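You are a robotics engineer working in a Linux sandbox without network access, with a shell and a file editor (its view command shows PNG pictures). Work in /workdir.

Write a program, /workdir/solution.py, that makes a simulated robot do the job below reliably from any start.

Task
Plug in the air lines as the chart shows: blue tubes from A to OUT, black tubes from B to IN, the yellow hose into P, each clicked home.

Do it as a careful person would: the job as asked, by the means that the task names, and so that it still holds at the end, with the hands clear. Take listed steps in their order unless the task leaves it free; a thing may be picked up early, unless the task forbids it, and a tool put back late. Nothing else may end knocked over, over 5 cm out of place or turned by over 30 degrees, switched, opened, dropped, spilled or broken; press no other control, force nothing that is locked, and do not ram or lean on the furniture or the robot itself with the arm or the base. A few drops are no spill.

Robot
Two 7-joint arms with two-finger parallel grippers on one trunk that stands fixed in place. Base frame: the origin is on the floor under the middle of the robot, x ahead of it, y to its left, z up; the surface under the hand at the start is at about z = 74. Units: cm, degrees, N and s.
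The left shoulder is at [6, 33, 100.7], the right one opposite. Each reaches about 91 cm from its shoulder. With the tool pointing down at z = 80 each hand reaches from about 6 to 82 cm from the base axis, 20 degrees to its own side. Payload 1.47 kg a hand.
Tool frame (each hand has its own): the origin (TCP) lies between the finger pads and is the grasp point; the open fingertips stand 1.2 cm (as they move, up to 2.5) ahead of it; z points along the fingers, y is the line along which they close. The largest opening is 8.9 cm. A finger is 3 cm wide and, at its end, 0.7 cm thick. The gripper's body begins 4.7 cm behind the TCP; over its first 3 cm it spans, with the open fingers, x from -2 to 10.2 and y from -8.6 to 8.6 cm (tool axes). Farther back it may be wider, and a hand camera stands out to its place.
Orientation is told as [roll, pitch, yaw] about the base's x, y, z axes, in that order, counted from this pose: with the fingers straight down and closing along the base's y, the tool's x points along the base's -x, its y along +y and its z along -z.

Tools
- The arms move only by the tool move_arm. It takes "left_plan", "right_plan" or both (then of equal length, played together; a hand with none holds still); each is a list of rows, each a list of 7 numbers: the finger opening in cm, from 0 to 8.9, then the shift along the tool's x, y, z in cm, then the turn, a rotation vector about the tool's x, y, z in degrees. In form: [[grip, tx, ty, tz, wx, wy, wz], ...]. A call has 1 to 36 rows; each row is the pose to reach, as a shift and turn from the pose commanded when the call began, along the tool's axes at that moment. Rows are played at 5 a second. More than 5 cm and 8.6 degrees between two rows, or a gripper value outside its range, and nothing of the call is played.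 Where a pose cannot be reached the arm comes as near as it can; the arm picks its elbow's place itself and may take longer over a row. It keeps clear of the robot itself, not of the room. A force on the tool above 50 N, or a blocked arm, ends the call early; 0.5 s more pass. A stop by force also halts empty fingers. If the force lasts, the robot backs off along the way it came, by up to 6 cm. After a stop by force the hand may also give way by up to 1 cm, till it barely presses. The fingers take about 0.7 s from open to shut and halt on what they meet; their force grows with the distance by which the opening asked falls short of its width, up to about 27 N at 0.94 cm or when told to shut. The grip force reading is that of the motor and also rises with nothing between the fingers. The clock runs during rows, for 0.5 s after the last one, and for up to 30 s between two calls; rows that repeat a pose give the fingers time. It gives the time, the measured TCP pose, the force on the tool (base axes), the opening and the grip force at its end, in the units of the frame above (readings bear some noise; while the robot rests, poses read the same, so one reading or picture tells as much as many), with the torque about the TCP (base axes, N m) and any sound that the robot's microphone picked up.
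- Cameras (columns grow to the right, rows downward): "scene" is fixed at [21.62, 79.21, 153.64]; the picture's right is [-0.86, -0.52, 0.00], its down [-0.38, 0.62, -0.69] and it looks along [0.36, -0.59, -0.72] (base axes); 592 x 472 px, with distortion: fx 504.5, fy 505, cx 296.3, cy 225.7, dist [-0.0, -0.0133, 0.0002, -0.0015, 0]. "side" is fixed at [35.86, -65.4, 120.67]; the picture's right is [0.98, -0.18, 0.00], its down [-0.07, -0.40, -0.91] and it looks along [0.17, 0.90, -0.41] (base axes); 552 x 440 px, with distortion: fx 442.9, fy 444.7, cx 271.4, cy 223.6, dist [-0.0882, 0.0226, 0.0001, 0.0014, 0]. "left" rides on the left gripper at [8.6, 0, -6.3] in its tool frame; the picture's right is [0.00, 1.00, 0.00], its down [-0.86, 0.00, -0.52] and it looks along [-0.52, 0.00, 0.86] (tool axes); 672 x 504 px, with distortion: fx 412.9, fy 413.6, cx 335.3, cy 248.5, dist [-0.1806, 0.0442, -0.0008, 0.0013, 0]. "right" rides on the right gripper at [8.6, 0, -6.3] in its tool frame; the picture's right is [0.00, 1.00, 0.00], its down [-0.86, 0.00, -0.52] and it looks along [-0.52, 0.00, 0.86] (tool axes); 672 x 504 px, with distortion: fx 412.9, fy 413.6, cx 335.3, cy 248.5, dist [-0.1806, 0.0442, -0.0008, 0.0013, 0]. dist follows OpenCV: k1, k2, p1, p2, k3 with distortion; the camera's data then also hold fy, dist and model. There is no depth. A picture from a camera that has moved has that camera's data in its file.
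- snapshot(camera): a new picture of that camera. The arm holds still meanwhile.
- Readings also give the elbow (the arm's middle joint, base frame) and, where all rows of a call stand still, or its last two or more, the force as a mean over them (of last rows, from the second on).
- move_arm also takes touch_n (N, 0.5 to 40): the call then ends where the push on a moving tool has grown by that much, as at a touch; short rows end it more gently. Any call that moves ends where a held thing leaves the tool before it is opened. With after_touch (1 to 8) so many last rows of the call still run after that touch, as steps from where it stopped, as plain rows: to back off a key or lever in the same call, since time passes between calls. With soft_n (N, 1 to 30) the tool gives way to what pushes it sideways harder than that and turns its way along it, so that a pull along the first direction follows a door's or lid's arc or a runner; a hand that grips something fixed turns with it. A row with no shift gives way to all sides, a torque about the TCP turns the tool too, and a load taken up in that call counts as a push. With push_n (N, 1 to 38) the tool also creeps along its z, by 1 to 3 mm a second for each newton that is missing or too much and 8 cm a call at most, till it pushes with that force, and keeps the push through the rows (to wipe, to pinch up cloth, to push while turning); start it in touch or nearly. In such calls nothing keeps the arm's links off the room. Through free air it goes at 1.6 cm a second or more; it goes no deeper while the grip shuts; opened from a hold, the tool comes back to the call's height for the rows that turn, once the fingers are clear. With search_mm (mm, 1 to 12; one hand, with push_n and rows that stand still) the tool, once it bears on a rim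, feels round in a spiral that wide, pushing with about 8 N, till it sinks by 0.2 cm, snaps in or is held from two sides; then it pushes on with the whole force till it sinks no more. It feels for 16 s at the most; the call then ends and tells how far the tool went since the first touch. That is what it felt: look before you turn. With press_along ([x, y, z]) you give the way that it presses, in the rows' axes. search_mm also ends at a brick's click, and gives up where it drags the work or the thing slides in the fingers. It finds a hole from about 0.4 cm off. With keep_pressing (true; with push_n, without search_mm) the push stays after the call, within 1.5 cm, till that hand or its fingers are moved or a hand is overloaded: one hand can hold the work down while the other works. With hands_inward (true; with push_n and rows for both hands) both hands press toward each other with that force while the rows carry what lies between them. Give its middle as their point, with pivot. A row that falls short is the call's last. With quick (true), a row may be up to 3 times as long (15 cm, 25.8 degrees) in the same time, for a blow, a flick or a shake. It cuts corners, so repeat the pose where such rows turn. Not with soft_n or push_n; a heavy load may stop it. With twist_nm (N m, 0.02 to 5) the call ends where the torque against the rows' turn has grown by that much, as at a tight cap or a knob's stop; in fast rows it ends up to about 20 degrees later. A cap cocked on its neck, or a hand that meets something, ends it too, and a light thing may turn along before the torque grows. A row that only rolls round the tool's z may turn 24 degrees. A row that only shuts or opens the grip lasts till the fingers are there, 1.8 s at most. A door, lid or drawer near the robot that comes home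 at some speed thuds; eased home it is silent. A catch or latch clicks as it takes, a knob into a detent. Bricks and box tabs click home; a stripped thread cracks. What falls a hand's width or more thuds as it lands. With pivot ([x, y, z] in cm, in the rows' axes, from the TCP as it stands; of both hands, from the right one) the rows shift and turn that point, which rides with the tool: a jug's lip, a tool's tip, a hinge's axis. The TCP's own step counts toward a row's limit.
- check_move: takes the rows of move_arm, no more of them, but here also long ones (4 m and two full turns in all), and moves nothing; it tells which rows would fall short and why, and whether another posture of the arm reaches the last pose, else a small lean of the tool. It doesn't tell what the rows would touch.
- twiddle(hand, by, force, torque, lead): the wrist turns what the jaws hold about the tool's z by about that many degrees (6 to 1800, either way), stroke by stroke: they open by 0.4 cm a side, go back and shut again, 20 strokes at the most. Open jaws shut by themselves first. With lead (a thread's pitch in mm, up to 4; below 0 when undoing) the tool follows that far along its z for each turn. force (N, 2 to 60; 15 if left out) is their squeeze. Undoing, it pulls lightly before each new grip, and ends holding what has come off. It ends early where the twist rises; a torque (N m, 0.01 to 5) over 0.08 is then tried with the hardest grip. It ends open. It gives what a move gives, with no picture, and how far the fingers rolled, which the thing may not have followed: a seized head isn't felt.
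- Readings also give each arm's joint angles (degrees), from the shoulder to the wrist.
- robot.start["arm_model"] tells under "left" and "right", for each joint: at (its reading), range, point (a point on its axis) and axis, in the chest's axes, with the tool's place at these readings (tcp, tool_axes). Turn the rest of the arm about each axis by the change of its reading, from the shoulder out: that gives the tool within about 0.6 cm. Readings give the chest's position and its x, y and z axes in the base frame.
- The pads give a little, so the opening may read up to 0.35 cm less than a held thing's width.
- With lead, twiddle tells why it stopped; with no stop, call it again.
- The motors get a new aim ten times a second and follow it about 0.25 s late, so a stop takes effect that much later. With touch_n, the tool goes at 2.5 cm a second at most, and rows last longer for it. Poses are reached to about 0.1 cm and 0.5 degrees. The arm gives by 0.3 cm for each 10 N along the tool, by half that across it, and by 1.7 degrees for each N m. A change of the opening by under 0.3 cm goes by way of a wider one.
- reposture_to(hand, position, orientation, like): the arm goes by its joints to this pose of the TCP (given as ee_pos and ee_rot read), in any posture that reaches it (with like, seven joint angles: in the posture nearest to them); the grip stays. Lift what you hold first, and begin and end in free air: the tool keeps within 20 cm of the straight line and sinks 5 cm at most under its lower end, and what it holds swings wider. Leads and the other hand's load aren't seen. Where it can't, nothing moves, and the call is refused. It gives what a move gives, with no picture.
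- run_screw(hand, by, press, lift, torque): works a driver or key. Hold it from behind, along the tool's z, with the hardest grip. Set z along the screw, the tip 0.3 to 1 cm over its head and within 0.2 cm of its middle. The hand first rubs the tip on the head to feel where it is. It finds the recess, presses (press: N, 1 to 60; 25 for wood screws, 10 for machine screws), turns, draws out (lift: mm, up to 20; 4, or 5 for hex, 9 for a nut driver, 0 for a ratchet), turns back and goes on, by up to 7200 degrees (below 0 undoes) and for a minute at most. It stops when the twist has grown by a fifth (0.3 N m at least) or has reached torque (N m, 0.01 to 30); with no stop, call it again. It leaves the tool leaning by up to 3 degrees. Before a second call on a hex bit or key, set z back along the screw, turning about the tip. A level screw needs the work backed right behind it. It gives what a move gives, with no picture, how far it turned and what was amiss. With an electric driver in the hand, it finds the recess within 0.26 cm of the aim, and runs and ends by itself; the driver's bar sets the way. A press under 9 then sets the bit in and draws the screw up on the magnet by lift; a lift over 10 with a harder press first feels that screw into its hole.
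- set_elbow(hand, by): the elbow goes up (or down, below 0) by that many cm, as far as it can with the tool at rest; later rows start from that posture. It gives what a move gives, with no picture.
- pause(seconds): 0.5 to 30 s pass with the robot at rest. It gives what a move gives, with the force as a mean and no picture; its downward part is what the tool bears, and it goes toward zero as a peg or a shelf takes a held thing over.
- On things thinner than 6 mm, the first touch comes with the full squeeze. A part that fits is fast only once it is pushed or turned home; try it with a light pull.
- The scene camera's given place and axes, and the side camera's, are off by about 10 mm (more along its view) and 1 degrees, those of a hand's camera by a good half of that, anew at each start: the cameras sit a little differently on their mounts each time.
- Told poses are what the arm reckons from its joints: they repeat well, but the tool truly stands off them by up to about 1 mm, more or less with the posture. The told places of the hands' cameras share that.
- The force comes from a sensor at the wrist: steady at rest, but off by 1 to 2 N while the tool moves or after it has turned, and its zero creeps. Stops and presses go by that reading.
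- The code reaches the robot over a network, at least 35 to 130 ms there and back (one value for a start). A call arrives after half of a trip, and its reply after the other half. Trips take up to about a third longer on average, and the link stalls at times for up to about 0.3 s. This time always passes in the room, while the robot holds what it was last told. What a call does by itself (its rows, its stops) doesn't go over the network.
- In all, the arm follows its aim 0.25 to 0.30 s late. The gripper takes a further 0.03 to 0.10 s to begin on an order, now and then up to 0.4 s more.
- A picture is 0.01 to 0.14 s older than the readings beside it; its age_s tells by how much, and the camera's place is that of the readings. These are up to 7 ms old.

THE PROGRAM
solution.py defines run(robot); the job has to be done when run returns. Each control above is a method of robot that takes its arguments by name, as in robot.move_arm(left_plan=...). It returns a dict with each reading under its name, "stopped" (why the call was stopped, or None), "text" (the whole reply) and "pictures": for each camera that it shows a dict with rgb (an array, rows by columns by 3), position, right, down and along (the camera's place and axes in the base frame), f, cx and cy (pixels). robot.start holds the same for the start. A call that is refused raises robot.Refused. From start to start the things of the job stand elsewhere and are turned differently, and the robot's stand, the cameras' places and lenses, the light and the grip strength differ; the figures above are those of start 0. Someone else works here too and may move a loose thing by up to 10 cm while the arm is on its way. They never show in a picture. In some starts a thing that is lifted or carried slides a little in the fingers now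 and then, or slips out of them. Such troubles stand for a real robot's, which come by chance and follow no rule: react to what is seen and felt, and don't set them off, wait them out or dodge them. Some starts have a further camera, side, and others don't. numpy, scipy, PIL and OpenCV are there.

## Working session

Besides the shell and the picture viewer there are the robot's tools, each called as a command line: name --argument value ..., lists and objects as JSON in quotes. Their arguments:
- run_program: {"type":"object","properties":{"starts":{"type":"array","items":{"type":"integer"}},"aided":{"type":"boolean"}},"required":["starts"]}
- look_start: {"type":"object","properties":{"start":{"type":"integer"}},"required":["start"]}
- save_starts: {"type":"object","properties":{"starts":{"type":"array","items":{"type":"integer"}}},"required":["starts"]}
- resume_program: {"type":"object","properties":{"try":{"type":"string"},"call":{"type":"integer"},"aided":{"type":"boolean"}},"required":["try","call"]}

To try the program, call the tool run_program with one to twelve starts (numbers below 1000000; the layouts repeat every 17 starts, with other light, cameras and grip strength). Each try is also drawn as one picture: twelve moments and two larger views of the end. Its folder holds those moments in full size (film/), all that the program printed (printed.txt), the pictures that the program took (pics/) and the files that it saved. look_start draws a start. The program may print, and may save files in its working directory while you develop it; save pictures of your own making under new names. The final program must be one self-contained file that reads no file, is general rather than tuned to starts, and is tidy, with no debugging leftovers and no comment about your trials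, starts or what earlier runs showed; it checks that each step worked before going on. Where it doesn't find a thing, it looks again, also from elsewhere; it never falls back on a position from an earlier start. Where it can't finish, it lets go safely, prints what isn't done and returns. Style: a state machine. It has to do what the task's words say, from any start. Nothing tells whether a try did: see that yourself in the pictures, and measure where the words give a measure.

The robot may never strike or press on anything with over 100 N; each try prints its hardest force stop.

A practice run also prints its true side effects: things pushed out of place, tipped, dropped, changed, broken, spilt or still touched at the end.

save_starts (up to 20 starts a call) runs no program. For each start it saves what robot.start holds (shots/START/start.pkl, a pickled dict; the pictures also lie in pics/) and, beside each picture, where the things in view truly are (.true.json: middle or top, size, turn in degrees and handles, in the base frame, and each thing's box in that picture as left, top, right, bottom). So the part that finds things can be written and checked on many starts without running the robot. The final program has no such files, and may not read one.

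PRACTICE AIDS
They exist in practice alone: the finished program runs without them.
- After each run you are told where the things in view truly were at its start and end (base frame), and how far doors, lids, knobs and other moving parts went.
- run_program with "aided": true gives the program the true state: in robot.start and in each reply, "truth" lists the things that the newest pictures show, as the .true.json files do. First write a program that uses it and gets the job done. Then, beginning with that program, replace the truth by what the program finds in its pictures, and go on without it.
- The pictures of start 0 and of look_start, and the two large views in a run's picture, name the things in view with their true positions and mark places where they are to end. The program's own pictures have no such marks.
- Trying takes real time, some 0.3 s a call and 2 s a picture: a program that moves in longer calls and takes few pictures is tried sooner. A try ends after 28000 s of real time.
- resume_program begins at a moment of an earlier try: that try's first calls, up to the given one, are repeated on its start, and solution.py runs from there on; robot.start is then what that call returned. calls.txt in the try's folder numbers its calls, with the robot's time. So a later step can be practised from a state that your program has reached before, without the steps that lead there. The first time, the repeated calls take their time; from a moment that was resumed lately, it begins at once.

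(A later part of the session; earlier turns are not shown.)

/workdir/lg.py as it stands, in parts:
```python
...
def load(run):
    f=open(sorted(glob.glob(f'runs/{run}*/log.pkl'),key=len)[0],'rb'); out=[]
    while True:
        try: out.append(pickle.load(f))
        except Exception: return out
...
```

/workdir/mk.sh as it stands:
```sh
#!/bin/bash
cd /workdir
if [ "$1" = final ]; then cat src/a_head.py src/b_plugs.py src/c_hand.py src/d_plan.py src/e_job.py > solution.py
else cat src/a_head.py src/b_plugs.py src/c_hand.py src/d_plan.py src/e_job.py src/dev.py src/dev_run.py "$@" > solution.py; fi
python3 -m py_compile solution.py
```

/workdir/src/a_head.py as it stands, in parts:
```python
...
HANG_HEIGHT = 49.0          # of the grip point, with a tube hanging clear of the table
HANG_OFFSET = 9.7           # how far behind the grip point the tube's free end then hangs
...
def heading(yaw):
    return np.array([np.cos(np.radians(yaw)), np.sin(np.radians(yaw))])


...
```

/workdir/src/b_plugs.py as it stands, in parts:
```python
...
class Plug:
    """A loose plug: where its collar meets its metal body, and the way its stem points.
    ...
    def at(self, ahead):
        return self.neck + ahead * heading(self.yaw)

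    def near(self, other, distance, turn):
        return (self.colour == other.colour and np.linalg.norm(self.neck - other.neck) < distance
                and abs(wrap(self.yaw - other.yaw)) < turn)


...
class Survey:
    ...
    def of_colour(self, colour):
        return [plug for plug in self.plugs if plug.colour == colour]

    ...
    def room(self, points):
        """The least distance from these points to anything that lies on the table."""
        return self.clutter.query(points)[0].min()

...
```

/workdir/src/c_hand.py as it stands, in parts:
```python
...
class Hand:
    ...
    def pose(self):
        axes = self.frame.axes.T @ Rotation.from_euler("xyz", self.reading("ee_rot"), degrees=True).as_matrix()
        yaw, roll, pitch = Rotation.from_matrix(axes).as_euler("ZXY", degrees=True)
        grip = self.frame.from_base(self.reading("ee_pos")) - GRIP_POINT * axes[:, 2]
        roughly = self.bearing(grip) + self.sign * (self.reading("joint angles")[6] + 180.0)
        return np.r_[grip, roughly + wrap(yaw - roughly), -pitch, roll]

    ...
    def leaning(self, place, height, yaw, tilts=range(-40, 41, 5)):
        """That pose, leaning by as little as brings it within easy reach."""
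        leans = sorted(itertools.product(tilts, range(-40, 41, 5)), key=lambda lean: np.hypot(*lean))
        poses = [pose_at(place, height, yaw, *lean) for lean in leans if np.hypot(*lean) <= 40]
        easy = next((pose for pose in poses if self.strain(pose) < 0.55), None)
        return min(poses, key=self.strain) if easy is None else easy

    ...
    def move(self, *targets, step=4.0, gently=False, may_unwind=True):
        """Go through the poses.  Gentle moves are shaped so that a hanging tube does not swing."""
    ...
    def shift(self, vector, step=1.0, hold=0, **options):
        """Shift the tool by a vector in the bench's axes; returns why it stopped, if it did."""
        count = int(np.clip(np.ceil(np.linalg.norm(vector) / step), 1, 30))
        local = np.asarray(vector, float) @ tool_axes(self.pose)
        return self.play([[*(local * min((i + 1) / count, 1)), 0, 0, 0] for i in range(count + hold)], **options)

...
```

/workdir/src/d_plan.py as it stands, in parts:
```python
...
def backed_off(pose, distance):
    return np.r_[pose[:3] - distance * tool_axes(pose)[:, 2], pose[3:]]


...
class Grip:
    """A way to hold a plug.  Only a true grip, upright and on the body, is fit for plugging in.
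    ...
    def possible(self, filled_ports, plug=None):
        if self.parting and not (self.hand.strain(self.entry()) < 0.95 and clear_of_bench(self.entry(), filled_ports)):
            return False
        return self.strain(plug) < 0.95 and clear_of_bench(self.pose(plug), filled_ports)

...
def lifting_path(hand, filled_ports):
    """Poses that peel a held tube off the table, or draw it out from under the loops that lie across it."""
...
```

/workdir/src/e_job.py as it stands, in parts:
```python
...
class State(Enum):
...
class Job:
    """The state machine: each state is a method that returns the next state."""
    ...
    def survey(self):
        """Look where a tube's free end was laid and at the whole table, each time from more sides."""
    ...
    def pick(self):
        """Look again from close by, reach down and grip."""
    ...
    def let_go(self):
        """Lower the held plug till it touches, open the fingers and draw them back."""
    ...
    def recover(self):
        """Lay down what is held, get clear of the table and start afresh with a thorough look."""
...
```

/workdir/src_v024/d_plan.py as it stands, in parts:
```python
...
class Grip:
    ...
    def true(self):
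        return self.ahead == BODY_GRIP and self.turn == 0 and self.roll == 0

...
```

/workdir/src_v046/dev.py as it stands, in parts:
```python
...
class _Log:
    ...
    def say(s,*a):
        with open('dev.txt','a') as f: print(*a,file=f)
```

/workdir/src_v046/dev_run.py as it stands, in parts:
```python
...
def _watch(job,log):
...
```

View /workdir/runs/059_start171/film.png

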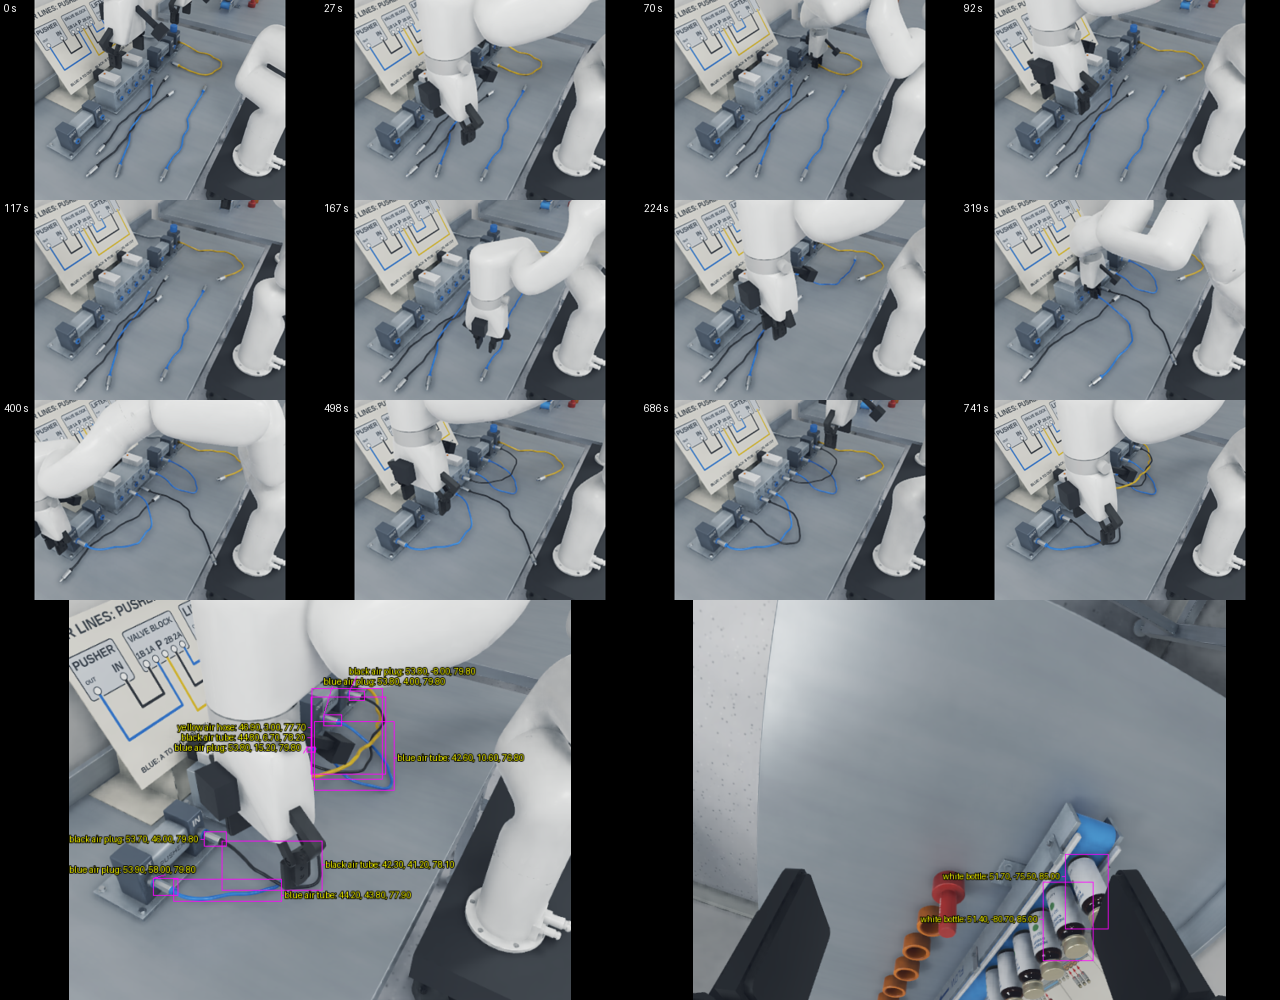

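run_program --starts '[172,173,174,175,176,188,205,222,239,193,210,185]'

```text
start 172: the program ran to its end; ended at 589 s after 277 calls; force stops 0; side effects: none; picture: runs/060_start172/film.png
truly, at the start (base frame, cm): blue air tube middle [32.1, 8.9, 74.4]; blue air plug middle [34.7, -13.2, 74.7], turned -173.0 degrees; blue air plug middle [29.5, 31.1, 74.7], turned 7.0 degrees; black air tube middle [54.4, 28.7, 74.4]; black air plug middle [56.7, 6.5, 74.7], turned -174.0 degrees; black air plug middle [51.7, 50.9, 74.7], turned 6.0 degrees; blue air tube middle [46.6, 11.6, 74.4]; blue air plug middle [44.9, -10.6, 74.7], turned 176.0 degrees; blue air plug middle [47.9, 34.0, 74.7], turned -4.0 degrees; black air tube middle [51.7, 20.5, 74.4]; black air plug middle [53.8, -1.8, 74.7], turned -175.0 degrees; black air plug middle [49.5, 42.7, 74.7], turned 5.0 degrees; yellow air hose middle [46.2, -25.8, 74.8]; yellow air plug middle [55.7, -15.5, 74.8], turned -88.0 degrees
truly, at the end (base frame, cm): blue air tube middle [47.6, -4.3, 76.8]; blue air plug middle [58.8, -11.0, 79.8], turned -90.0 degrees; blue air plug middle [58.8, 0.2, 79.8], turned -91.0 degrees; black air tube middle [47.2, 26.0, 77.7]; black air plug middle [58.9, 31.0, 79.8], turned -90.0 degrees; black air plug middle [58.8, 19.8, 79.8], turned -90.0 degrees; blue air tube middle [49.5, 28.7, 78.1]; blue air plug middle [58.8, 15.0, 79.8], turned -91.0 degrees; blue air plug middle [58.9, 42.9, 79.8], turned -89.0 degrees; black air tube middle [49.9, -8.3, 78.2]; black air plug middle [58.8, -23.0, 79.8], turned -91.0 degrees; black air plug middle [58.8, 5.0, 79.8], turned -89.0 degrees; yellow air hose middle [51.9, -12.0, 77.7]; yellow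 air plug middle [58.8, 9.9, 79.8], turned -86.0 degrees; white bottle middle [56.7, -90.5, 85.0], turned -61.0 degrees
All air lines are plugged in.

start 173: the program ran to its end; ended at 560 s after 277 calls; force stops 0; side effects: none; picture: runs/060_start173/film.png
truly, at the start (base frame, cm): blue air tube middle [32.4, 32.5, 74.4]; blue air plug middle [35.3, 10.3, 74.7], turned -173.0 degrees; blue air plug middle [29.5, 54.7, 74.7], turned 7.0 degrees; black air tube middle [45.6, 44.4, 74.4]; black air plug middle [42.6, 22.3, 74.7], turned 173.0 degrees; black air plug middle [48.3, 66.6, 74.7], turned -7.0 degrees; blue air tube middle [47.5, 24.7, 74.4]; blue air plug middle [44.9, 2.6, 74.7], turned 173.0 degrees; blue air plug middle [49.7, 47.0, 74.7], turned -6.0 degrees; black air tube middle [56.7, 39.4, 74.4]; black air plug middle [58.4, 17.1, 74.7], turned -176.0 degrees; black air plug middle [55.0, 61.7, 74.7], turned 4.0 degrees; yellow air hose middle [44.8, -12.1, 74.8]; yellow air plug middle [51.6, 0.9, 74.8], turned -95.0 degrees
truly, at the end (base frame, cm): blue air tube middle [49.3, 44.5, 78.2]; blue air plug middle [58.8, 58.0, 79.8], turned -89.0 degrees; blue air plug middle [58.8, 30.0, 79.8], turned -91.0 degrees; black air tube middle [49.8, 6.7, 78.2]; black air plug middle [58.8, -8.0, 79.8], turned -91.0 degrees; black air plug middle [58.8, 19.9, 79.8], turned -88.0 degrees; blue air tube middle [47.8, 8.7, 76.9]; blue air plug middle [58.8, 4.0, 79.8], turned -89.0 degrees; blue air plug middle [58.8, 15.2, 79.8], turned -90.0 degrees; black air tube middle [47.3, 39.6, 78.0]; black air plug middle [58.8, 46.0, 79.8], turned -90.0 degrees; black air plug middle [58.8, 34.8, 79.8], turned -90.0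 degrees; yellow air hose middle [51.9, 2.6, 77.6]; yellow air plug middle [58.8, 24.9, 79.8], turned -88.0 degrees; white bottle middle [56.7, -75.5, 85.0], turned -61.0 degrees; white bottle middle [56.5, -80.7, 85.0], turned -90.0 degrees
All air lines are plugged in.

start 174: the program ran to its end; ended at 629 s after 310 calls; force stops 0; side effects: none; picture: runs/060_start174/film.png
truly, at the start (base frame, cm): blue air tube middle [43.0, 31.3, 74.6]; blue air plug middle [45.4, 9.1, 74.7], turned -174.0 degrees; blue air plug middle [41.9, 53.5, 74.7], turned -1.0 degrees; black air tube middle [42.2, 18.9, 74.4]; black air plug middle [39.4, -3.3, 74.7], turned 176.0 degrees; black air plug middle [47.7, 40.4, 74.7], turned -22.0 degrees; blue air tube middle [55.9, 30.0, 74.6]; blue air plug middle [50.9, 8.4, 74.7], turned 171.0 degrees; blue air plug middle [61.9, 51.6, 74.7], turned -17.0 degrees; black air tube middle [53.7, 17.7, 74.4]; black air plug middle [49.5, -3.3, 74.7], turned 152.0 degrees; black air plug middle [46.2, 36.7, 75.5], turned 39.0 degrees; yellow air hose middle [50.6, -23.3, 74.8]; yellow air plug middle [59.4, -15.0, 74.8], turned -90.0 degrees
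truly, at the end (base frame, cm): blue air tube middle [52.6, 0.7, 76.9]; blue air plug middle [63.8, -6.0, 79.8], turned -90.0 degrees; blue air plug middle [63.8, 5.2, 79.8], turned -90.0 degrees; black air tube middle [52.2, 30.9, 78.0]; black air plug middle [63.9, 36.0, 79.8], turned -90.0 degrees; black air plug middle [63.8, 24.8, 79.8], turned -89.0 degrees; blue air tube middle [54.1, 33.8, 78.1]; blue air plug middle [63.9, 47.9, 79.8], turned -89.0 degrees; blue air plug middle [63.8, 20.0, 79.8], turned -91.0 degrees; black air tube middle [54.8, -3.3, 78.3]; black air plug middle [63.8, -18.0, 79.8], turned -91.0 degrees; black air plug middle [63.8, 10.0, 79.8], turned -90.0 degrees; yellow air hose middle [56.8, -7.0, 77.7]; yellow air plug middle [63.8, 14.8, 79.8], turned -86.0 degrees; white bottle middle [61.7, -85.5, 85.0], turned -61.0 degrees
All air lines are plugged in.

start 175: the program ran to its end; ended at 630 s after 289 calls; force stops 0; side effects: none; picture: runs/060_start175/film.png
truly, at the start (base frame, cm): blue air tube middle [36.9, 10.4, 74.4]; blue air plug middle [37.9, -11.9, 74.7], turned -178.0 degrees; blue air plug middle [36.0, 32.8, 74.7], turned 2.0 degrees; black air tube middle [39.9, 23.6, 74.4]; black air plug middle [41.7, 1.3, 74.7], turned -175.0 degrees; black air plug middle [37.7, 45.9, 74.7], turned 5.0 degrees; blue air tube middle [56.5, 17.1, 74.4]; blue air plug middle [56.1, -5.2, 74.7], turned 180.0 degrees; blue air plug middle [56.4, 39.5, 74.7], turned 0.0 degrees; black air tube middle [52.0, 20.8, 74.4]; black air plug middle [52.3, -1.5, 74.7], turned -179.0 degrees; black air plug middle [51.7, 43.2, 74.7], turned 1.0 degrees; yellow air hose middle [46.7, -27.9, 74.8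]; yellow air plug middle [57.1, -19.3, 74.8], turned -84.0 degrees
truly, at the end (base frame, cm): blue air tube middle [47.6, -4.3, 76.9]; blue air plug middle [58.8, -11.0, 79.8], turned -90.0 degrees; blue air plug middle [58.8, 0.2, 79.8], turned -91.0 degrees; black air tube middle [47.2, 26.0, 77.8]; black air plug middle [58.9, 31.0, 79.8], turned -91.0 degrees; black air plug middle [58.8, 19.8, 79.8], turned -90.0 degrees; blue air tube middle [49.1, 28.7, 78.1]; blue air plug middle [58.9, 42.9, 79.8], turned -89.0 degrees; blue air plug middle [58.8, 15.0, 79.8], turned -91.0 degrees; black air tube middle [49.9, -8.4, 78.2]; black air plug middle [58.8, -23.0, 79.8], turned -90.0 degrees; black air plug middle [58.8, 5.0, 79.8], turned -90.0 degrees; yellow air hose middle [51.8, -12.1, 77.7]; yellow air plug middle [58.8, 9.8, 79.8], turned -86.0 degrees; white bottle middle [56.7, -90.5, 85.0], turned -61.0 degrees
All air lines are plugged in.

start 176: the program ran to its end; ended at 687 s after 328 calls; force stops 0; side effects: none; picture: runs/060_start176/film.png
truly, at the start (base frame, cm): blue air tube middle [43.6, 25.7, 74.4]; blue air plug middle [39.3, 3.7, 74.7], turned 171.0 degrees; blue air plug middle [48.9, 47.4, 74.7], turned -13.0 degrees; black air tube middle [43.9, 11.7, 74.4]; black air plug middle [39.9, -10.3, 74.7], turned 171.0 degrees; black air plug middle [46.8, 33.9, 74.7], turned -4.0 degrees; blue air tube middle [59.4, 15.5, 74.4]; blue air plug middle [64.0, -6.1, 74.7], turned -175.0 degrees; blue air plug middle [49.7, 35.3, 74.7], turned 33.0 degrees; black air tube middle [56.8, 18.2, 74.6]; black air plug middle [57.0, -4.1, 74.7], turned -175.0 degrees; black air plug middle [57.8, 40.5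, 74.7], turned -3.0 degrees; yellow air hose middle [51.9, -24.2, 74.8]; yellow air plug middle [62.3, -13.8, 74.8], turned -91.0 degrees
truly, at the end (base frame, cm): blue air tube middle [52.6, -4.3, 76.9]; blue air plug middle [63.8, -11.0, 79.8], turned -90.0 degrees; blue air plug middle [63.8, 0.2, 79.8], turned -91.0 degrees; black air tube middle [55.0, -8.1, 78.3]; black air plug middle [63.8, -23.0, 79.8], turned -91.0 degrees; black air plug middle [63.8, 5.0, 79.8], turned -90.0 degrees; blue air tube middle [54.6, 28.8, 78.0]; blue air plug middle [63.8, 15.0, 79.8], turned -91.0 degrees; blue air plug middle [63.9, 43.0, 79.8], turned -90.0 degrees; black air tube middle [52.3, 24.5, 77.7]; black air plug middle [63.9, 31.0, 79.8], turned -90.0 degrees; black air plug middle [63.9, 19.8, 79.8], turned -90.0 degrees; yellow air hose middle [56.9, -12.0, 77.8]; yellow air plug middle [63.8, 9.9, 79.8], turned -86.0 degrees
All air lines are plugged in.

start 188: the program ran to its end; ended at 604 s after 294 calls; force stops 0; side effects: none; picture: runs/060_start188/film.png
truly, at the start (base frame, cm): blue air tube middle [30.3, 30.1, 74.4]; blue air plug middle [32.8, 7.9, 74.7], turned -173.0 degrees; blue air plug middle [27.8, 52.3, 74.7], turned 7.0 degrees; black air tube middle [46.1, 39.7, 74.7]; black air plug middle [43.6, 17.7, 74.7], turned 168.0 degrees; black air plug middle [47.2, 61.8, 74.7], turned -5.0 degrees; blue air tube middle [46.8, 36.5, 74.7]; blue air plug middle [53.7, 15.5, 74.7], turned -156.0 degrees; blue air plug middle [40.4, 57.8, 74.7], turned 21.0 degrees; black air tube middle [50.3, 31.9, 74.4]; black air plug middle [50.1, 9.6, 74.7], turned -179.0 degrees; black air plug middle [50.2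, 54.2, 74.7], turned 2.0 degrees; yellow air hose middle [41.5, -10.6, 74.8]; yellow air plug middle [51.5, -1.7, 74.8], turned -97.0 degrees
truly, at the end (base frame, cm): blue air tube middle [42.6, 10.7, 76.9]; blue air plug middle [53.8, 4.0, 79.8], turned -90.0 degrees; blue air plug middle [53.8, 15.2, 79.8], turned -90.0 degrees; black air tube middle [42.2, 39.7, 78.2]; black air plug middle [53.8, 34.8, 79.8], turned 90.0 degrees; black air plug middle [53.8, 46.0, 79.8], turned 90.0 degrees; blue air tube middle [44.2, 43.9, 78.0]; blue air plug middle [53.8, 58.0, 79.8], turned -90.0 degrees; blue air plug middle [53.8, 30.0, 79.8], turned -90.0 degrees; black air tube middle [44.9, 6.7, 78.2]; black air plug middle [53.8, -8.0, 79.8], turned -91.0 degrees; black air plug middle [53.8, 20.0, 79.8], turned -90.0 degrees; yellow air hose middle [46.9, 3.0, 77.7]; yellow air plug middle [53.8, 24.9, 79.8], turned -86.0 degrees; white bottle middle [51.7, -75.5, 85.0], turned -61.0 degrees; white bottle middle [51.5, -80.7, 85.0], turned -90.0 degrees
All air lines are plugged in.

start 205: the program ran to its end; ended at 764 s after 363 calls; force stops 0; side effects: none; picture: runs/060_start205/film.png
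truly, at the start (base frame, cm): blue air tube middle [30.3, 30.1, 74.4]; blue air plug middle [32.8, 7.9, 74.7], turned -174.0 degrees; blue air plug middle [27.8, 52.3, 74.7], turned 6.0 degrees; black air tube middle [46.2, 39.7, 74.7]; black air plug middle [43.6, 17.7, 74.7], turned 168.0 degrees; black air plug middle [47.2, 61.8, 74.7], turned -5.0 degrees; blue air tube middle [46.8, 36.4, 74.7]; blue air plug middle [53.7, 15.5, 74.7], turned -156.0 degrees; blue air plug middle [40.5, 57.8, 74.7], turned 21.0 degrees; black air tube middle [50.4, 31.9, 74.4]; black air plug middle [50.1, 9.6, 74.7], turned -179.0 degrees; black air plug middle [50.2, 54.2, 74.7], turned 2.0 degrees; yellow air hose middle [41.5, -10.6, 74.8]; yellow air plug middle [51.5, -1.8, 74.8], turned -97.0 degrees; air line chart middle [77.4, 23.9, 91.6], turned -91.0 degrees
truly, at the end (base frame, cm): blue air tube middle [42.6, 10.7, 76.9]; blue air plug middle [53.8, 4.0, 79.8], turned -90.0 degrees; blue air plug middle [53.8, 15.2, 79.8], turned -90.0 degrees; black air tube middle [42.3, 39.7, 78.2]; black air plug middle [53.9, 34.8, 79.8], turned 90.0 degrees; black air plug middle [53.9, 46.0, 79.8], turned 89.0 degrees; blue air tube middle [44.1, 43.8, 78.2]; blue air plug middle [53.9, 57.9, 79.8], turned -88.0 degrees; blue air plug middle [53.9, 30.0, 79.8], turned -90.0 degrees; black air tube middle [44.8, 6.7, 78.2]; black air plug middle [53.8, -8.0, 79.8], turned -91.0 degrees; black air plug middle [53.8, 20.0, 79.8], turned -89.0 degrees; yellow air hose middle [46.9, 3.0, 77.7]; yellow air plug middle [53.8, 24.9, 79.8], turned -86.0 degrees; white bottle middle [51.7, -75.5, 85.0], turned -61.0 degrees; white bottle middle [51.4, -80.7, 85.0], turned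 -90.0 degrees
All air lines are plugged in.

start 222: the program ran to its end; ended at 708 s after 346 calls; force stops 0; side effects: none; picture: runs/060_start222/film.png
truly, at the start (base frame, cm): blue air tube middle [30.3, 30.1, 74.4]; blue air plug middle [32.8, 7.9, 74.7], turned -173.0 degrees; blue air plug middle [27.8, 52.3, 74.7], turned 7.0 degrees; black air tube middle [46.1, 39.7, 74.7]; black air plug middle [43.6, 17.7, 74.7], turned 168.0 degrees; black air plug middle [47.2, 61.8, 74.7], turned -5.0 degrees; blue air tube middle [46.8, 36.5, 74.7]; blue air plug middle [53.7, 15.5, 74.7], turned -156.0 degrees; blue air plug middle [40.4, 57.8, 74.7], turned 21.0 degrees; black air tube middle [50.3, 31.9, 74.4]; black air plug middle [50.1, 9.6, 74.7], turned -179.0 degrees; black air plug middle [50.2, 54.2, 74.7], turned 2.0 degrees; yellow air hose middle [41.5, -10.6, 74.8]; yellow air plug middle [51.5, -1.7, 74.8], turned -97.0 degrees; air line chart middle [77.3, 24.0, 91.6], turned -91.0 degrees
truly, at the end (base frame, cm): blue air tube middle [42.6, 10.6, 76.8]; blue air plug middle [53.8, 4.0, 79.8], turned -90.0 degrees; blue air plug middle [53.8, 15.2, 79.8], turned -91.0 degrees; black air tube middle [42.4, 40.9, 77.8]; black air plug middle [53.8, 34.8, 79.8], turned -90.0 degrees; black air plug middle [53.8, 46.0, 79.8], turned -90.0 degrees; blue air tube middle [44.2, 43.8, 77.9]; blue air plug middle [53.8, 58.0, 79.8], turned -89.0 degrees; blue air plug middle [53.8, 30.0, 79.7], turned -90.0 degrees; black air tube middle [44.8, 6.7, 78.1]; black air plug middle [53.8, -8.0, 79.8], turned -91.0 degrees; black air plug middle [53.8, 20.0, 79.7], turned -90.0 degrees; yellow air hose middle [46.9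, 3.0, 77.7]; yellow air plug middle [53.8, 24.9, 79.8], turned -86.0 degrees; white bottle middle [51.7, -75.5, 85.0], turned -61.0 degrees; white bottle middle [51.5, -80.7, 85.0], turned -90.0 degrees
All air lines are plugged in.

start 239: the program ran to its end; ended at 616 s after 297 calls; force stops 0; side effects: none; picture: runs/060_start239/film.png
truly, at the start (base frame, cm): blue air tube middle [30.3, 30.1, 74.4]; blue air plug middle [32.8, 7.9, 74.7], turned -173.0 degrees; blue air plug middle [27.8, 52.3, 74.7], turned 7.0 degrees; black air tube middle [46.1, 39.7, 74.7]; black air plug middle [43.6, 17.7, 74.7], turned 168.0 degrees; black air plug middle [47.2, 61.8, 74.7], turned -5.0 degrees; blue air tube middle [46.8, 36.5, 74.7]; blue air plug middle [53.7, 15.5, 74.7], turned -156.0 degrees; blue air plug middle [40.4, 57.8, 74.7], turned 21.0 degrees; black air tube middle [50.3, 31.9, 74.4]; black air plug middle [50.1, 9.6, 74.7], turned -179.0 degrees; black air plug middle [50.2, 54.2, 74.7], turned 2.0 degrees; yellow air hose middle [41.5, -10.6, 74.8]; yellow air plug middle [51.5, -1.7, 74.8], turned -97.0 degrees; air line chart middle [77.3, 24.0, 91.6], turned -91.0 degrees
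truly, at the end (base frame, cm): blue air tube middle [42.6, 10.7, 76.9]; blue air plug middle [53.8, 4.0, 79.8], turned -90.0 degrees; blue air plug middle [53.8, 15.2, 79.8], turned -90.0 degrees; black air tube middle [42.2, 39.7, 78.2]; black air plug middle [53.8, 34.8, 79.8], turned 90.0 degrees; black air plug middle [53.8, 46.0, 79.8], turned 90.0 degrees; blue air tube middle [44.2, 43.8, 78.1]; blue air plug middle [53.8, 58.0, 79.8], turned -89.0 degrees; blue air plug middle [53.8, 30.0, 79.8], turned -90.0 degrees; black air tube middle [44.8, 6.7, 78.2]; black air plug middle [53.8, -8.0, 79.8], turned -90.0 degrees; black air plug middle [53.8, 20.0, 79.8], turned -91.0 degrees; yellow air hose middle [46.9, 3.0, 77.7]; yellow air plug middle [53.8, 24.9, 79.8], turned -86.0 degrees; white bottle middle [51.7, -75.5, 85.0], turned -61.0 degrees; white bottle middle [51.5, -80.7, 85.0], turned -90.0 degrees
All air lines are plugged in.

start 193: the program ran to its end; ended at 704 s after 330 calls; force stops 0; side effects: none; picture: runs/060_start193/film.png
truly, at the start (base frame, cm): blue air tube middle [43.6, 25.7, 74.4]; blue air plug middle [39.3, 3.7, 74.7], turned 171.0 degrees; blue air plug middle [48.9, 47.4, 74.7], turned -13.0 degrees; black air tube middle [43.9, 11.7, 74.4]; black air plug middle [39.9, -10.3, 74.7], turned 171.0 degrees; black air plug middle [46.8, 33.9, 74.7], turned -4.0 degrees; blue air tube middle [59.4, 15.6, 74.4]; blue air plug middle [64.0, -6.0, 74.7], turned -175.0 degrees; blue air plug middle [49.6, 35.3, 74.7], turned 33.0 degrees; black air tube middle [56.8, 18.2, 74.6]; black air plug middle [57.0, -4.0, 74.7], turned -175.0 degrees; black air plug middle [57.8, 40.5, 74.7],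 turned -3.0 degrees; yellow air hose middle [51.9, -24.2, 74.8]; yellow air plug middle [62.3, -13.8, 74.8], turned -91.0 degrees
truly, at the end (base frame, cm): blue air tube middle [52.6, -4.3, 76.9]; blue air plug middle [63.8, -11.0, 79.8], turned -90.0 degrees; blue air plug middle [63.8, 0.2, 79.8], turned -91.0 degrees; black air tube middle [55.0, -8.0, 78.3]; black air plug middle [63.8, -23.0, 79.8], turned -91.0 degrees; black air plug middle [63.8, 5.0, 79.8], turned -89.0 degrees; blue air tube middle [54.5, 28.7, 78.1]; blue air plug middle [63.8, 15.0, 79.8], turned -91.0 degrees; blue air plug middle [63.8, 43.0, 79.8], turned -89.0 degrees; black air tube middle [52.3, 24.6, 77.9]; black air plug middle [63.8, 31.0, 79.8], turned -90.0 degrees; black air plug middle [63.8, 19.8, 79.8], turned -90.0 degrees; yellow air hose middle [57.0, -12.0, 77.8]; yellow air plug middle [63.8, 9.9, 79.8], turned -86.0 degrees
All air lines are plugged in.

start 210: the program ran to its end; ended at 703 s after 326 calls; force stops 0; side effects: none; picture: runs/060_start210/film.png
truly, at the start (base frame, cm): blue air tube middle [43.6, 25.7, 74.4]; blue air plug middle [39.3, 3.7, 74.7], turned 171.0 degrees; blue air plug middle [48.9, 47.4, 74.7], turned -13.0 degrees; black air tube middle [43.9, 11.7, 74.4]; black air plug middle [39.9, -10.3, 74.7], turned 171.0 degrees; black air plug middle [46.8, 33.9, 74.7], turned -4.0 degrees; blue air tube middle [59.4, 15.5, 74.4]; blue air plug middle [64.0, -6.1, 74.7], turned -175.0 degrees; blue air plug middle [49.7, 35.3, 74.7], turned 33.0 degrees; black air tube middle [56.8, 18.2, 74.6]; black air plug middle [57.0, -4.1, 74.7], turned -175.0 degrees; black air plug middle [57.8, 40.5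, 74.7], turned -3.0 degrees; yellow air hose middle [51.9, -24.2, 74.8]; yellow air plug middle [62.3, -13.8, 74.8], turned -91.0 degrees
truly, at the end (base frame, cm): blue air tube middle [52.6, -3.8, 77.0]; blue air plug middle [63.8, -11.0, 79.8], turned -90.0 degrees; blue air plug middle [63.8, 0.2, 79.8], turned -91.0 degrees; black air tube middle [55.1, -8.0, 77.3]; black air plug middle [63.8, -23.0, 79.8], turned -91.0 degrees; black air plug middle [63.8, 5.0, 79.8], turned -92.0 degrees; blue air tube middle [54.6, 28.8, 77.9]; blue air plug middle [63.8, 15.0, 79.8], turned -91.0 degrees; blue air plug middle [63.9, 43.0, 79.8], turned -90.0 degrees; black air tube middle [52.3, 24.6, 77.6]; black air plug middle [63.9, 31.0, 79.8], turned -90.0 degrees; black air plug middle [63.8, 19.8, 79.8], turned -90.0 degrees; yellow air hose middle [56.9, -12.0, 77.5]; yellow air plug middle [63.8, 9.9, 79.8], turned -86.0 degrees
All air lines are plugged in.

start 185: the program ran to its end; ended at 679 s after 317 calls; force stops 0; side effects: none; picture: runs/060_start185/film.png
truly, at the start (base frame, cm): blue air tube middle [42.3, 33.4, 74.4]; blue air plug middle [40.1, 11.1, 74.7], turned 176.0 degrees; blue air plug middle [44.9, 55.7, 74.7], turned -6.0 degrees; black air tube middle [47.4, 14.5, 74.4]; black air plug middle [47.8, -7.7, 74.7], turned 175.0 degrees; black air plug middle [43.7, 36.4, 74.7], turned 11.0 degrees; blue air tube middle [55.2, 29.9, 74.4]; blue air plug middle [54.7, 7.6, 74.7], turned 179.0 degrees; blue air plug middle [55.2, 52.3, 74.7], turned -1.0 degrees; black air tube middle [45.7, 16.9, 74.6]; black air plug middle [42.4, -5.1, 74.7], turned 175.0 degrees; black air plug middle [50.5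, 38.7, 74.7], turned -15.0 degrees; yellow air hose middle [46.7, -22.8, 74.8]; yellow air plug middle [57.2, -15.6, 74.8], turned -92.0 degrees
truly, at the end (base frame, cm): blue air tube middle [47.6, 0.7, 76.9]; blue air plug middle [58.8, -6.0, 79.8], turned -90.0 degrees; blue air plug middle [58.8, 5.2, 79.8], turned -90.0 degrees; black air tube middle [50.0, -3.1, 78.3]; black air plug middle [58.8, -18.0, 79.8], turned -91.0 degrees; black air plug middle [58.8, 10.0, 79.8], turned -90.0 degrees; blue air tube middle [49.2, 33.8, 77.9]; blue air plug middle [58.9, 48.0, 79.8], turned -90.0 degrees; blue air plug middle [58.9, 20.0, 79.8], turned -91.0 degrees; black air tube middle [47.3, 29.6, 77.9]; black air plug middle [58.9, 36.0, 79.8], turned -90.0 degrees; black air plug middle [58.9, 24.8, 79.8], turned -90.0 degrees; yellow air hose middle [51.9, -7.0, 77.8]; yellow air plug middle [58.8, 14.9, 79.8], turned -86.0 degrees; white bottle middle [56.7, -85.5, 85.0], turned -61.0 degrees; white bottle middle [56.4, -90.7, 85.0], turned -90.0 degrees
All air lines are plugged in.
```

```bash
cd /workdir && python3 near.py '060*' && rm -rf src_v060 && cp -r src src_v060
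```

```text
060_start172 shifts 2 Fmax 13
     #57 left ('black', [-10.6, 32.9], 94, 0.72) 1.05 0 0  room 0.36 strain 0.0 -> ('black', [-13.5, 40.4], 90, 0.72) depth -0.09
     #121 left ('blue', [-15.1, -21.0], -92, 0.34) 1.05 0.0 0.0 PART room 0.7 strain 0.06 -> 1A depth -0.08
060_start173 shifts 2 Fmax 9
060_start174 shifts 4 Fmax 9
060_start175 shifts 3 Fmax 10
     #74 left ('blue', [-23.8, 22.7], 90, 0.67) 1.05 0.0 0.0 PART room 0.7 strain 0.0 -> 2A depth -0.05
060_start176 shifts 5 Fmax 10
     #90 left ('blue', [-16.1, 37.2], 78, 0.61) 1.05 0.0 0.0 PART room 0.7 strain 0.0 -> 2A depth -0.06
     #186 left ('black', [-10.8, 21.3], 82, 0.71) 1.05 0 0.0 PART room 0.7 strain 0.0 -> ('black', [-6.5, 40.4], 90, 0.71) depth 0.29
060_start185 shifts 4 Fmax 14
     #74 left ('black', [-16.2, 21.5], 100, 0.81) 1.05 0 0  room 0.06 strain 0.0 -> ('black', [-12.9, 49.4], 90, 0.81) depth 0.56
     #94 left ('blue', [-15.0, 40.7], 84, 0.76) 1.05 0.0 0.0 PART room 0.7 strain 0.0 -> 2A depth 0.29
     #213 left ('black', [-11.4, 46.4], 86, 0.74) 1.05 0.0 0.0 PART room 0.7 strain 0.0 -> 2B depth -0.02
060_start188 shifts 3 Fmax 9
060_start193 shifts 5 Fmax 9
     #71 left ('black', [-18.2, 24.0], 86, 0.77) 1.05 0 0  room 0.31 strain 0.0 -> ('black', [-12.3, 49.4], 90, 0.77) depth 0.4
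     #90 left ('blue', [-16.1, 37.3], 78, 0.62) 1.05 0.0 0.0 PART room 0.7 strain 0.0 -> 2A depth -0.09
     #189 left ('black', [-10.8, 26.6], 81, 0.76) 1.05 0 0.0 PART room 0.7 strain 0.0 -> ('black', [-6.6, 42.0], 90, 0.76) depth -0.08
060_start205 shifts 4 Fmax 10
     #235 look again
     #249 look again
     #270 left ('black', [-29.9, 4.4], 158, 0.0) 0.0 0 0.0  room 0.46 strain 0.64 -> ('black', [-21.0, 17.4], 90, 0.0) depth 0.01
     #302 look again
060_start210 shifts 5 Fmax 10
     #70 left ('black', [-18.3, 23.8], 86, 0.79) 1.05 0 0  room 0.21 strain 0.0 -> ('black', [-12.4, 49.4], 90, 0.79) depth 0.5
     #89 left ('blue', [-16.1, 37.4], 82, 0.61) 1.05 0.0 0.0 PART room 0.7 strain 0.0 -> 2A depth -0.06
060_start222 shifts 4 Fmax 10
     #75 left ('black', [-4.8, 29.5], 98, 0.39) 1.05 0 -8  room 1.03 strain 0.0 -> ('black', [-2.0, 42.0], 90, 0.39) depth 0.21
     #234 look again
     #248 look again
     #269 left ('black', [-28.9, 5.7], 157, 0.0) 0.0 0 0.0  room 0.6 strain 0.51 -> ('black', [-21.0, 19.0], 90, 0.0) depth 0.03
060_start239 shifts 3 Fmax 8
     #140 thud
```

```bash
cd /workdir && cat src/t_over.py src/t_res.py; cat lg.py; python3 - <<'E'
import glob,re,ast
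import numpy as np
stand={0:(65,15),1:(55,25),2:(60,10),3:(60,25),4:(65,15),5:(60,10),6:(65,10),7:(60,10),8:(60,20),9:(55,25),10:(60,25),11:(65,5),12:(55,15),13:(65,5),14:(60,10),15:(60,15),16:(60,10)}
import json
for s in range(17):
    fs=glob.glob(f'shots/{s}/*/*scene*.true.json')+glob.glob(f'shots/{s}/*scene*.true.json')
    if not fs: print(s,'none'); continue
    T=json.load(open(fs[0])); T=T if isinstance(T,list) else T.get('things',T)
    print(s,[ (t['name'][:3],round(t['centre'][0]-stand[s][0]),round(t['centre'][1]-stand[s][1])) for t in T if 'tube' in t['name']])
E
```

```text
# ---- harness: lets the free end of one tube land beyond the table's front edge
def run(robot):
    global hanging_pose
    log=_Log(robot); job=Job(log); _watch(job,log)
    which=['2A','1A','2B','1B'][int(robot.start['left_ee_pos'][0]*100)%4]
    real=hanging_pose; lay=job.lay_out; done=[]
    def lay_out():
        global hanging_pose,landing_place
        if job.port!=which or done: return lay()
        done.append(1); log.say('grip SPOILED',which); print('spoiled',which)
        land=landing_place(job.table,job.hand,job.line); keep=landing_place
        landing_place=lambda *a:land
        hand=job.hand; goal=port_pose(hand,job.port); r=lay()
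        landing_place=keep
        return r
    ins=job.insert
    def insert():
        port=job.port; r=ins()
        if port==which and len(done)==1:
            done.append(1)
            job.survey(); job.choose(); job.pick(); hand=job.hand
            side=np.sign(PORT_Y[job.port]-PORT_Y[port]); anchor=np.array([-3.3,PORT_Y[port]])
            poses=[]
            for a in (50,35,20,8):
                yaw=180-side*a; place=anchor+40.0*heading(yaw)
                poses.append(hand.leaning(place,5.0,hand.unwrapped(place,yaw)))
            try: hand.move(raised(hand.pose,5.0),*poses,step=2.5)
            except Setback as e: print('harness',e)
            print('left at',hand.pose.round(1))
            hand.grip(HALF_OPEN); hand.move(backed_off(hand.pose,12)); job.tried=[]
        return r
    job.lay_out=lay_out; job.insert=insert
    job.run()

# ---- harness: goes on with the job from a moment of an earlier try
def run(robot):
    key=min(RES,key=lambda t:abs(t-robot.start['time_s'])); o,yaw,err,filled,free,side=RES[key]
    log=_Log(robot); job=Job(log); job.set_bench(Frame(o,yaw)); job.calibrated=True; job.filled=set(filled)
    for h in job.hands: h.camera_error=np.array(err[h.side]); h.opening=max(h.reading('gripper_width'),2.8)
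    job.hand=getattr(job,side); job.free_ends[job.line]=np.array(free); job.looks=0 if job.anchor else 1
    log.meta=dict(origin=job.left.frame.origin,yaw=yaw,errors={h.side:h.camera_error for h in job.hands})
    log.say('bench',np.array(o),yaw)
    job.find_bench=lambda:State.SURVEY
    if STOP:
        n=len(filled); survey=job.survey
        job.survey=lambda:State.FINISH if len(job.filled)>=n+STOP else survey()
    _watch(job,log); job.run()
import pickle,glob,numpy as np,cv2,sys
from mont import mont
def load(run):
    f=open(sorted(glob.glob(f'runs/{run}*/log.pkl'),key=len)[0],'rb'); out=[]
    while True:
        try: out.append(pickle.load(f))
        except Exception: return out
def img(e):
    im=e[2]['pictures'][e[1]]['rgb'][...,::-1]
    return (im[::-1,::-1] if e[1] in('left','right') else im).copy()
if __name__=='__main__':
    L=load(sys.argv[1]); sel=[e for e in L if eval(sys.argv[2],{'n':e[0],'c':e[1]})]
    mont([img(e) for e in sel],int(sys.argv[3]),float(sys.argv[4]),'view/a.png',labels=[e[0] for e in sel])
0 [('blu', -27, 10), ('bla', -8, 20), ('blu', -18, -2), ('bla', -7, 13)]
1 [('blu', -25, 5), ('bla', -9, 15), ('blu', -8, 11), ('bla', -5, 7)]
2 [('blu', -28, -1), ('bla', -6, 19), ('blu', -13, 2), ('bla', -8, 10)]
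3 [('blu', -28, 8), ('bla', -14, 19), ('blu', -12, 0), ('bla', -3, 14)]
4 [('blu', -22, 16), ('bla', -23, 4), ('blu', -9, 15), ('bla', -11, 3)]
5 [('blu', -23, 0), ('bla', -20, 14), ('blu', -4, 7), ('bla', -8, 11)]
6 [('blu', -21, 16), ('bla', -21, 2), ('blu', -6, 6), ('bla', -8, 8)]
7 [('blu', -20, 19), ('bla', -23, 6), ('blu', -16, -1), ('bla', -10, 10)]
8 [('blu', -24, 6), ('bla', -18, 4), ('blu', -1, 17), ('bla', -8, 2)]
9 [('blu', -22, 15), ('bla', -16, 0), ('blu', -6, 18), ('bla', -5, 6)]
10 [('blu', -18, -1), ('bla', -18, 7), ('blu', -8, 1), ('bla', -3, 18)]
11 [('blu', -25, 13), ('bla', -20, 1), ('blu', -5, 16), ('bla', -6, 6)]
12 [('blu', -26, -2), ('bla', -16, 14), ('blu', -7, 5), ('bla', -8, 13)]
13 [('blu', -22, 17), ('bla', -21, -2), ('blu', -12, 12), ('bla', -4, 19)]
14 [('blu', -26, 14), ('bla', -8, 14), ('blu', -17, 7), ('bla', -2, -2)]
15 [('blu', -18, 18), ('bla', -13, 0), ('blu', -5, 15), ('bla', -14, 2)]
16 [('blu', -22, 5), ('bla', -18, 4), ('blu', -14, 2), ('bla', -4, 12)]
```

```bash
cd /workdir && cat > src/t_shuffle.py <<'E'

# ---- harness: the robot first lays the four tubes out anew at random, then does the job
def _shuffle(job,log,rng):
    slots=[('blue',-28,-17),('blue',-18,-1.5),('black',-23,-5),('black',-14,-2)]
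    laid=[]; hand=job.left
    for k in rng.permutation(4):
        colour,lo,hi=slots[k]
        try:
            job.looks=0; job.survey()
            gs=[Grip(hand,p,roll=r) for r in (0,-8,-16) for p in job.table.of_colour(colour) if 45<p.yaw<135 and not any(p.near(q,3.5,60) for q in laid)]
            gs=[g for g in gs if g.possible(set()) and g.room(job.table)>0.45]
            if not gs: log.say('HARNESS no grip',colour); continue
            g=gs[0]
            for _ in range(200):
                c=np.array([rng.uniform(lo,hi),rng.uniform(-3,19)]); yaw=90+rng.uniform(-13,13); h=heading(yaw)
                spot=Plug(colour,c+20.4*h,yaw); landing=c-24.6*h
                ends=[Grip(hand,spot,roll=r) for r in (0,-8,-16,-24)]; ends=[e for e in ends if e.possible(set())]
                if ends and max(landing[0],spot.at(4)[0])<-0.8 and min(landing[0],spot.neck[0])>-31.5: break
            else: continue
            log.say('HARNESS',colour,'to',c.round(1),round(yaw))
            job.grip,job.spot=g,spot; job.pick(); laid.append(spot)
            hand.move(*lifting_path(hand,set()),step=3.0,gently=True)
            top=landing+HANG_OFFSET*h+[0.5,0]
            hand.move(hand.leaning(top,HANG_HEIGHT,yaw),step=3.0,gently=True); hand.shift([0,0,0],hold=12)
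            end=ends[0].pose()
            hand.move(*(hand.leaning(top+d*h,z,yaw) for d,z in ((0,43),(10,38),(20,29),(29,18))),backed_off(end,7.0)-np.r_[2.5*h,0,0,0,0],backed_off(end,2.5),step=2.2,gently=True)
            job.let_go()
        except Setback as e:
            log.say('HARNESS trouble',e); job.recover()
    job.tried=[]; job.looks=0; job.setbacks=0; job.spot=None
    log.say('HARNESS done',log.n); print('shuffled by call',log.n)
def run(robot):
    log=_Log(robot); job=Job(log); _watch(job,log)
    rng=np.random.default_rng(int(robot.start['pictures']['left']['rgb'].astype(np.int64).sum())%100000)
    cal,sur=job.calibrate,job.survey
    def calibrate():
        r=cal(); _shuffle(job,log,rng); return r
    job.calibrate=calibrate
    job.survey=lambda:State.FINISH if log.n>600 else sur()
    job.run()
E
./mk.sh src/t_shuffle.py
```

```text
(no output)
```

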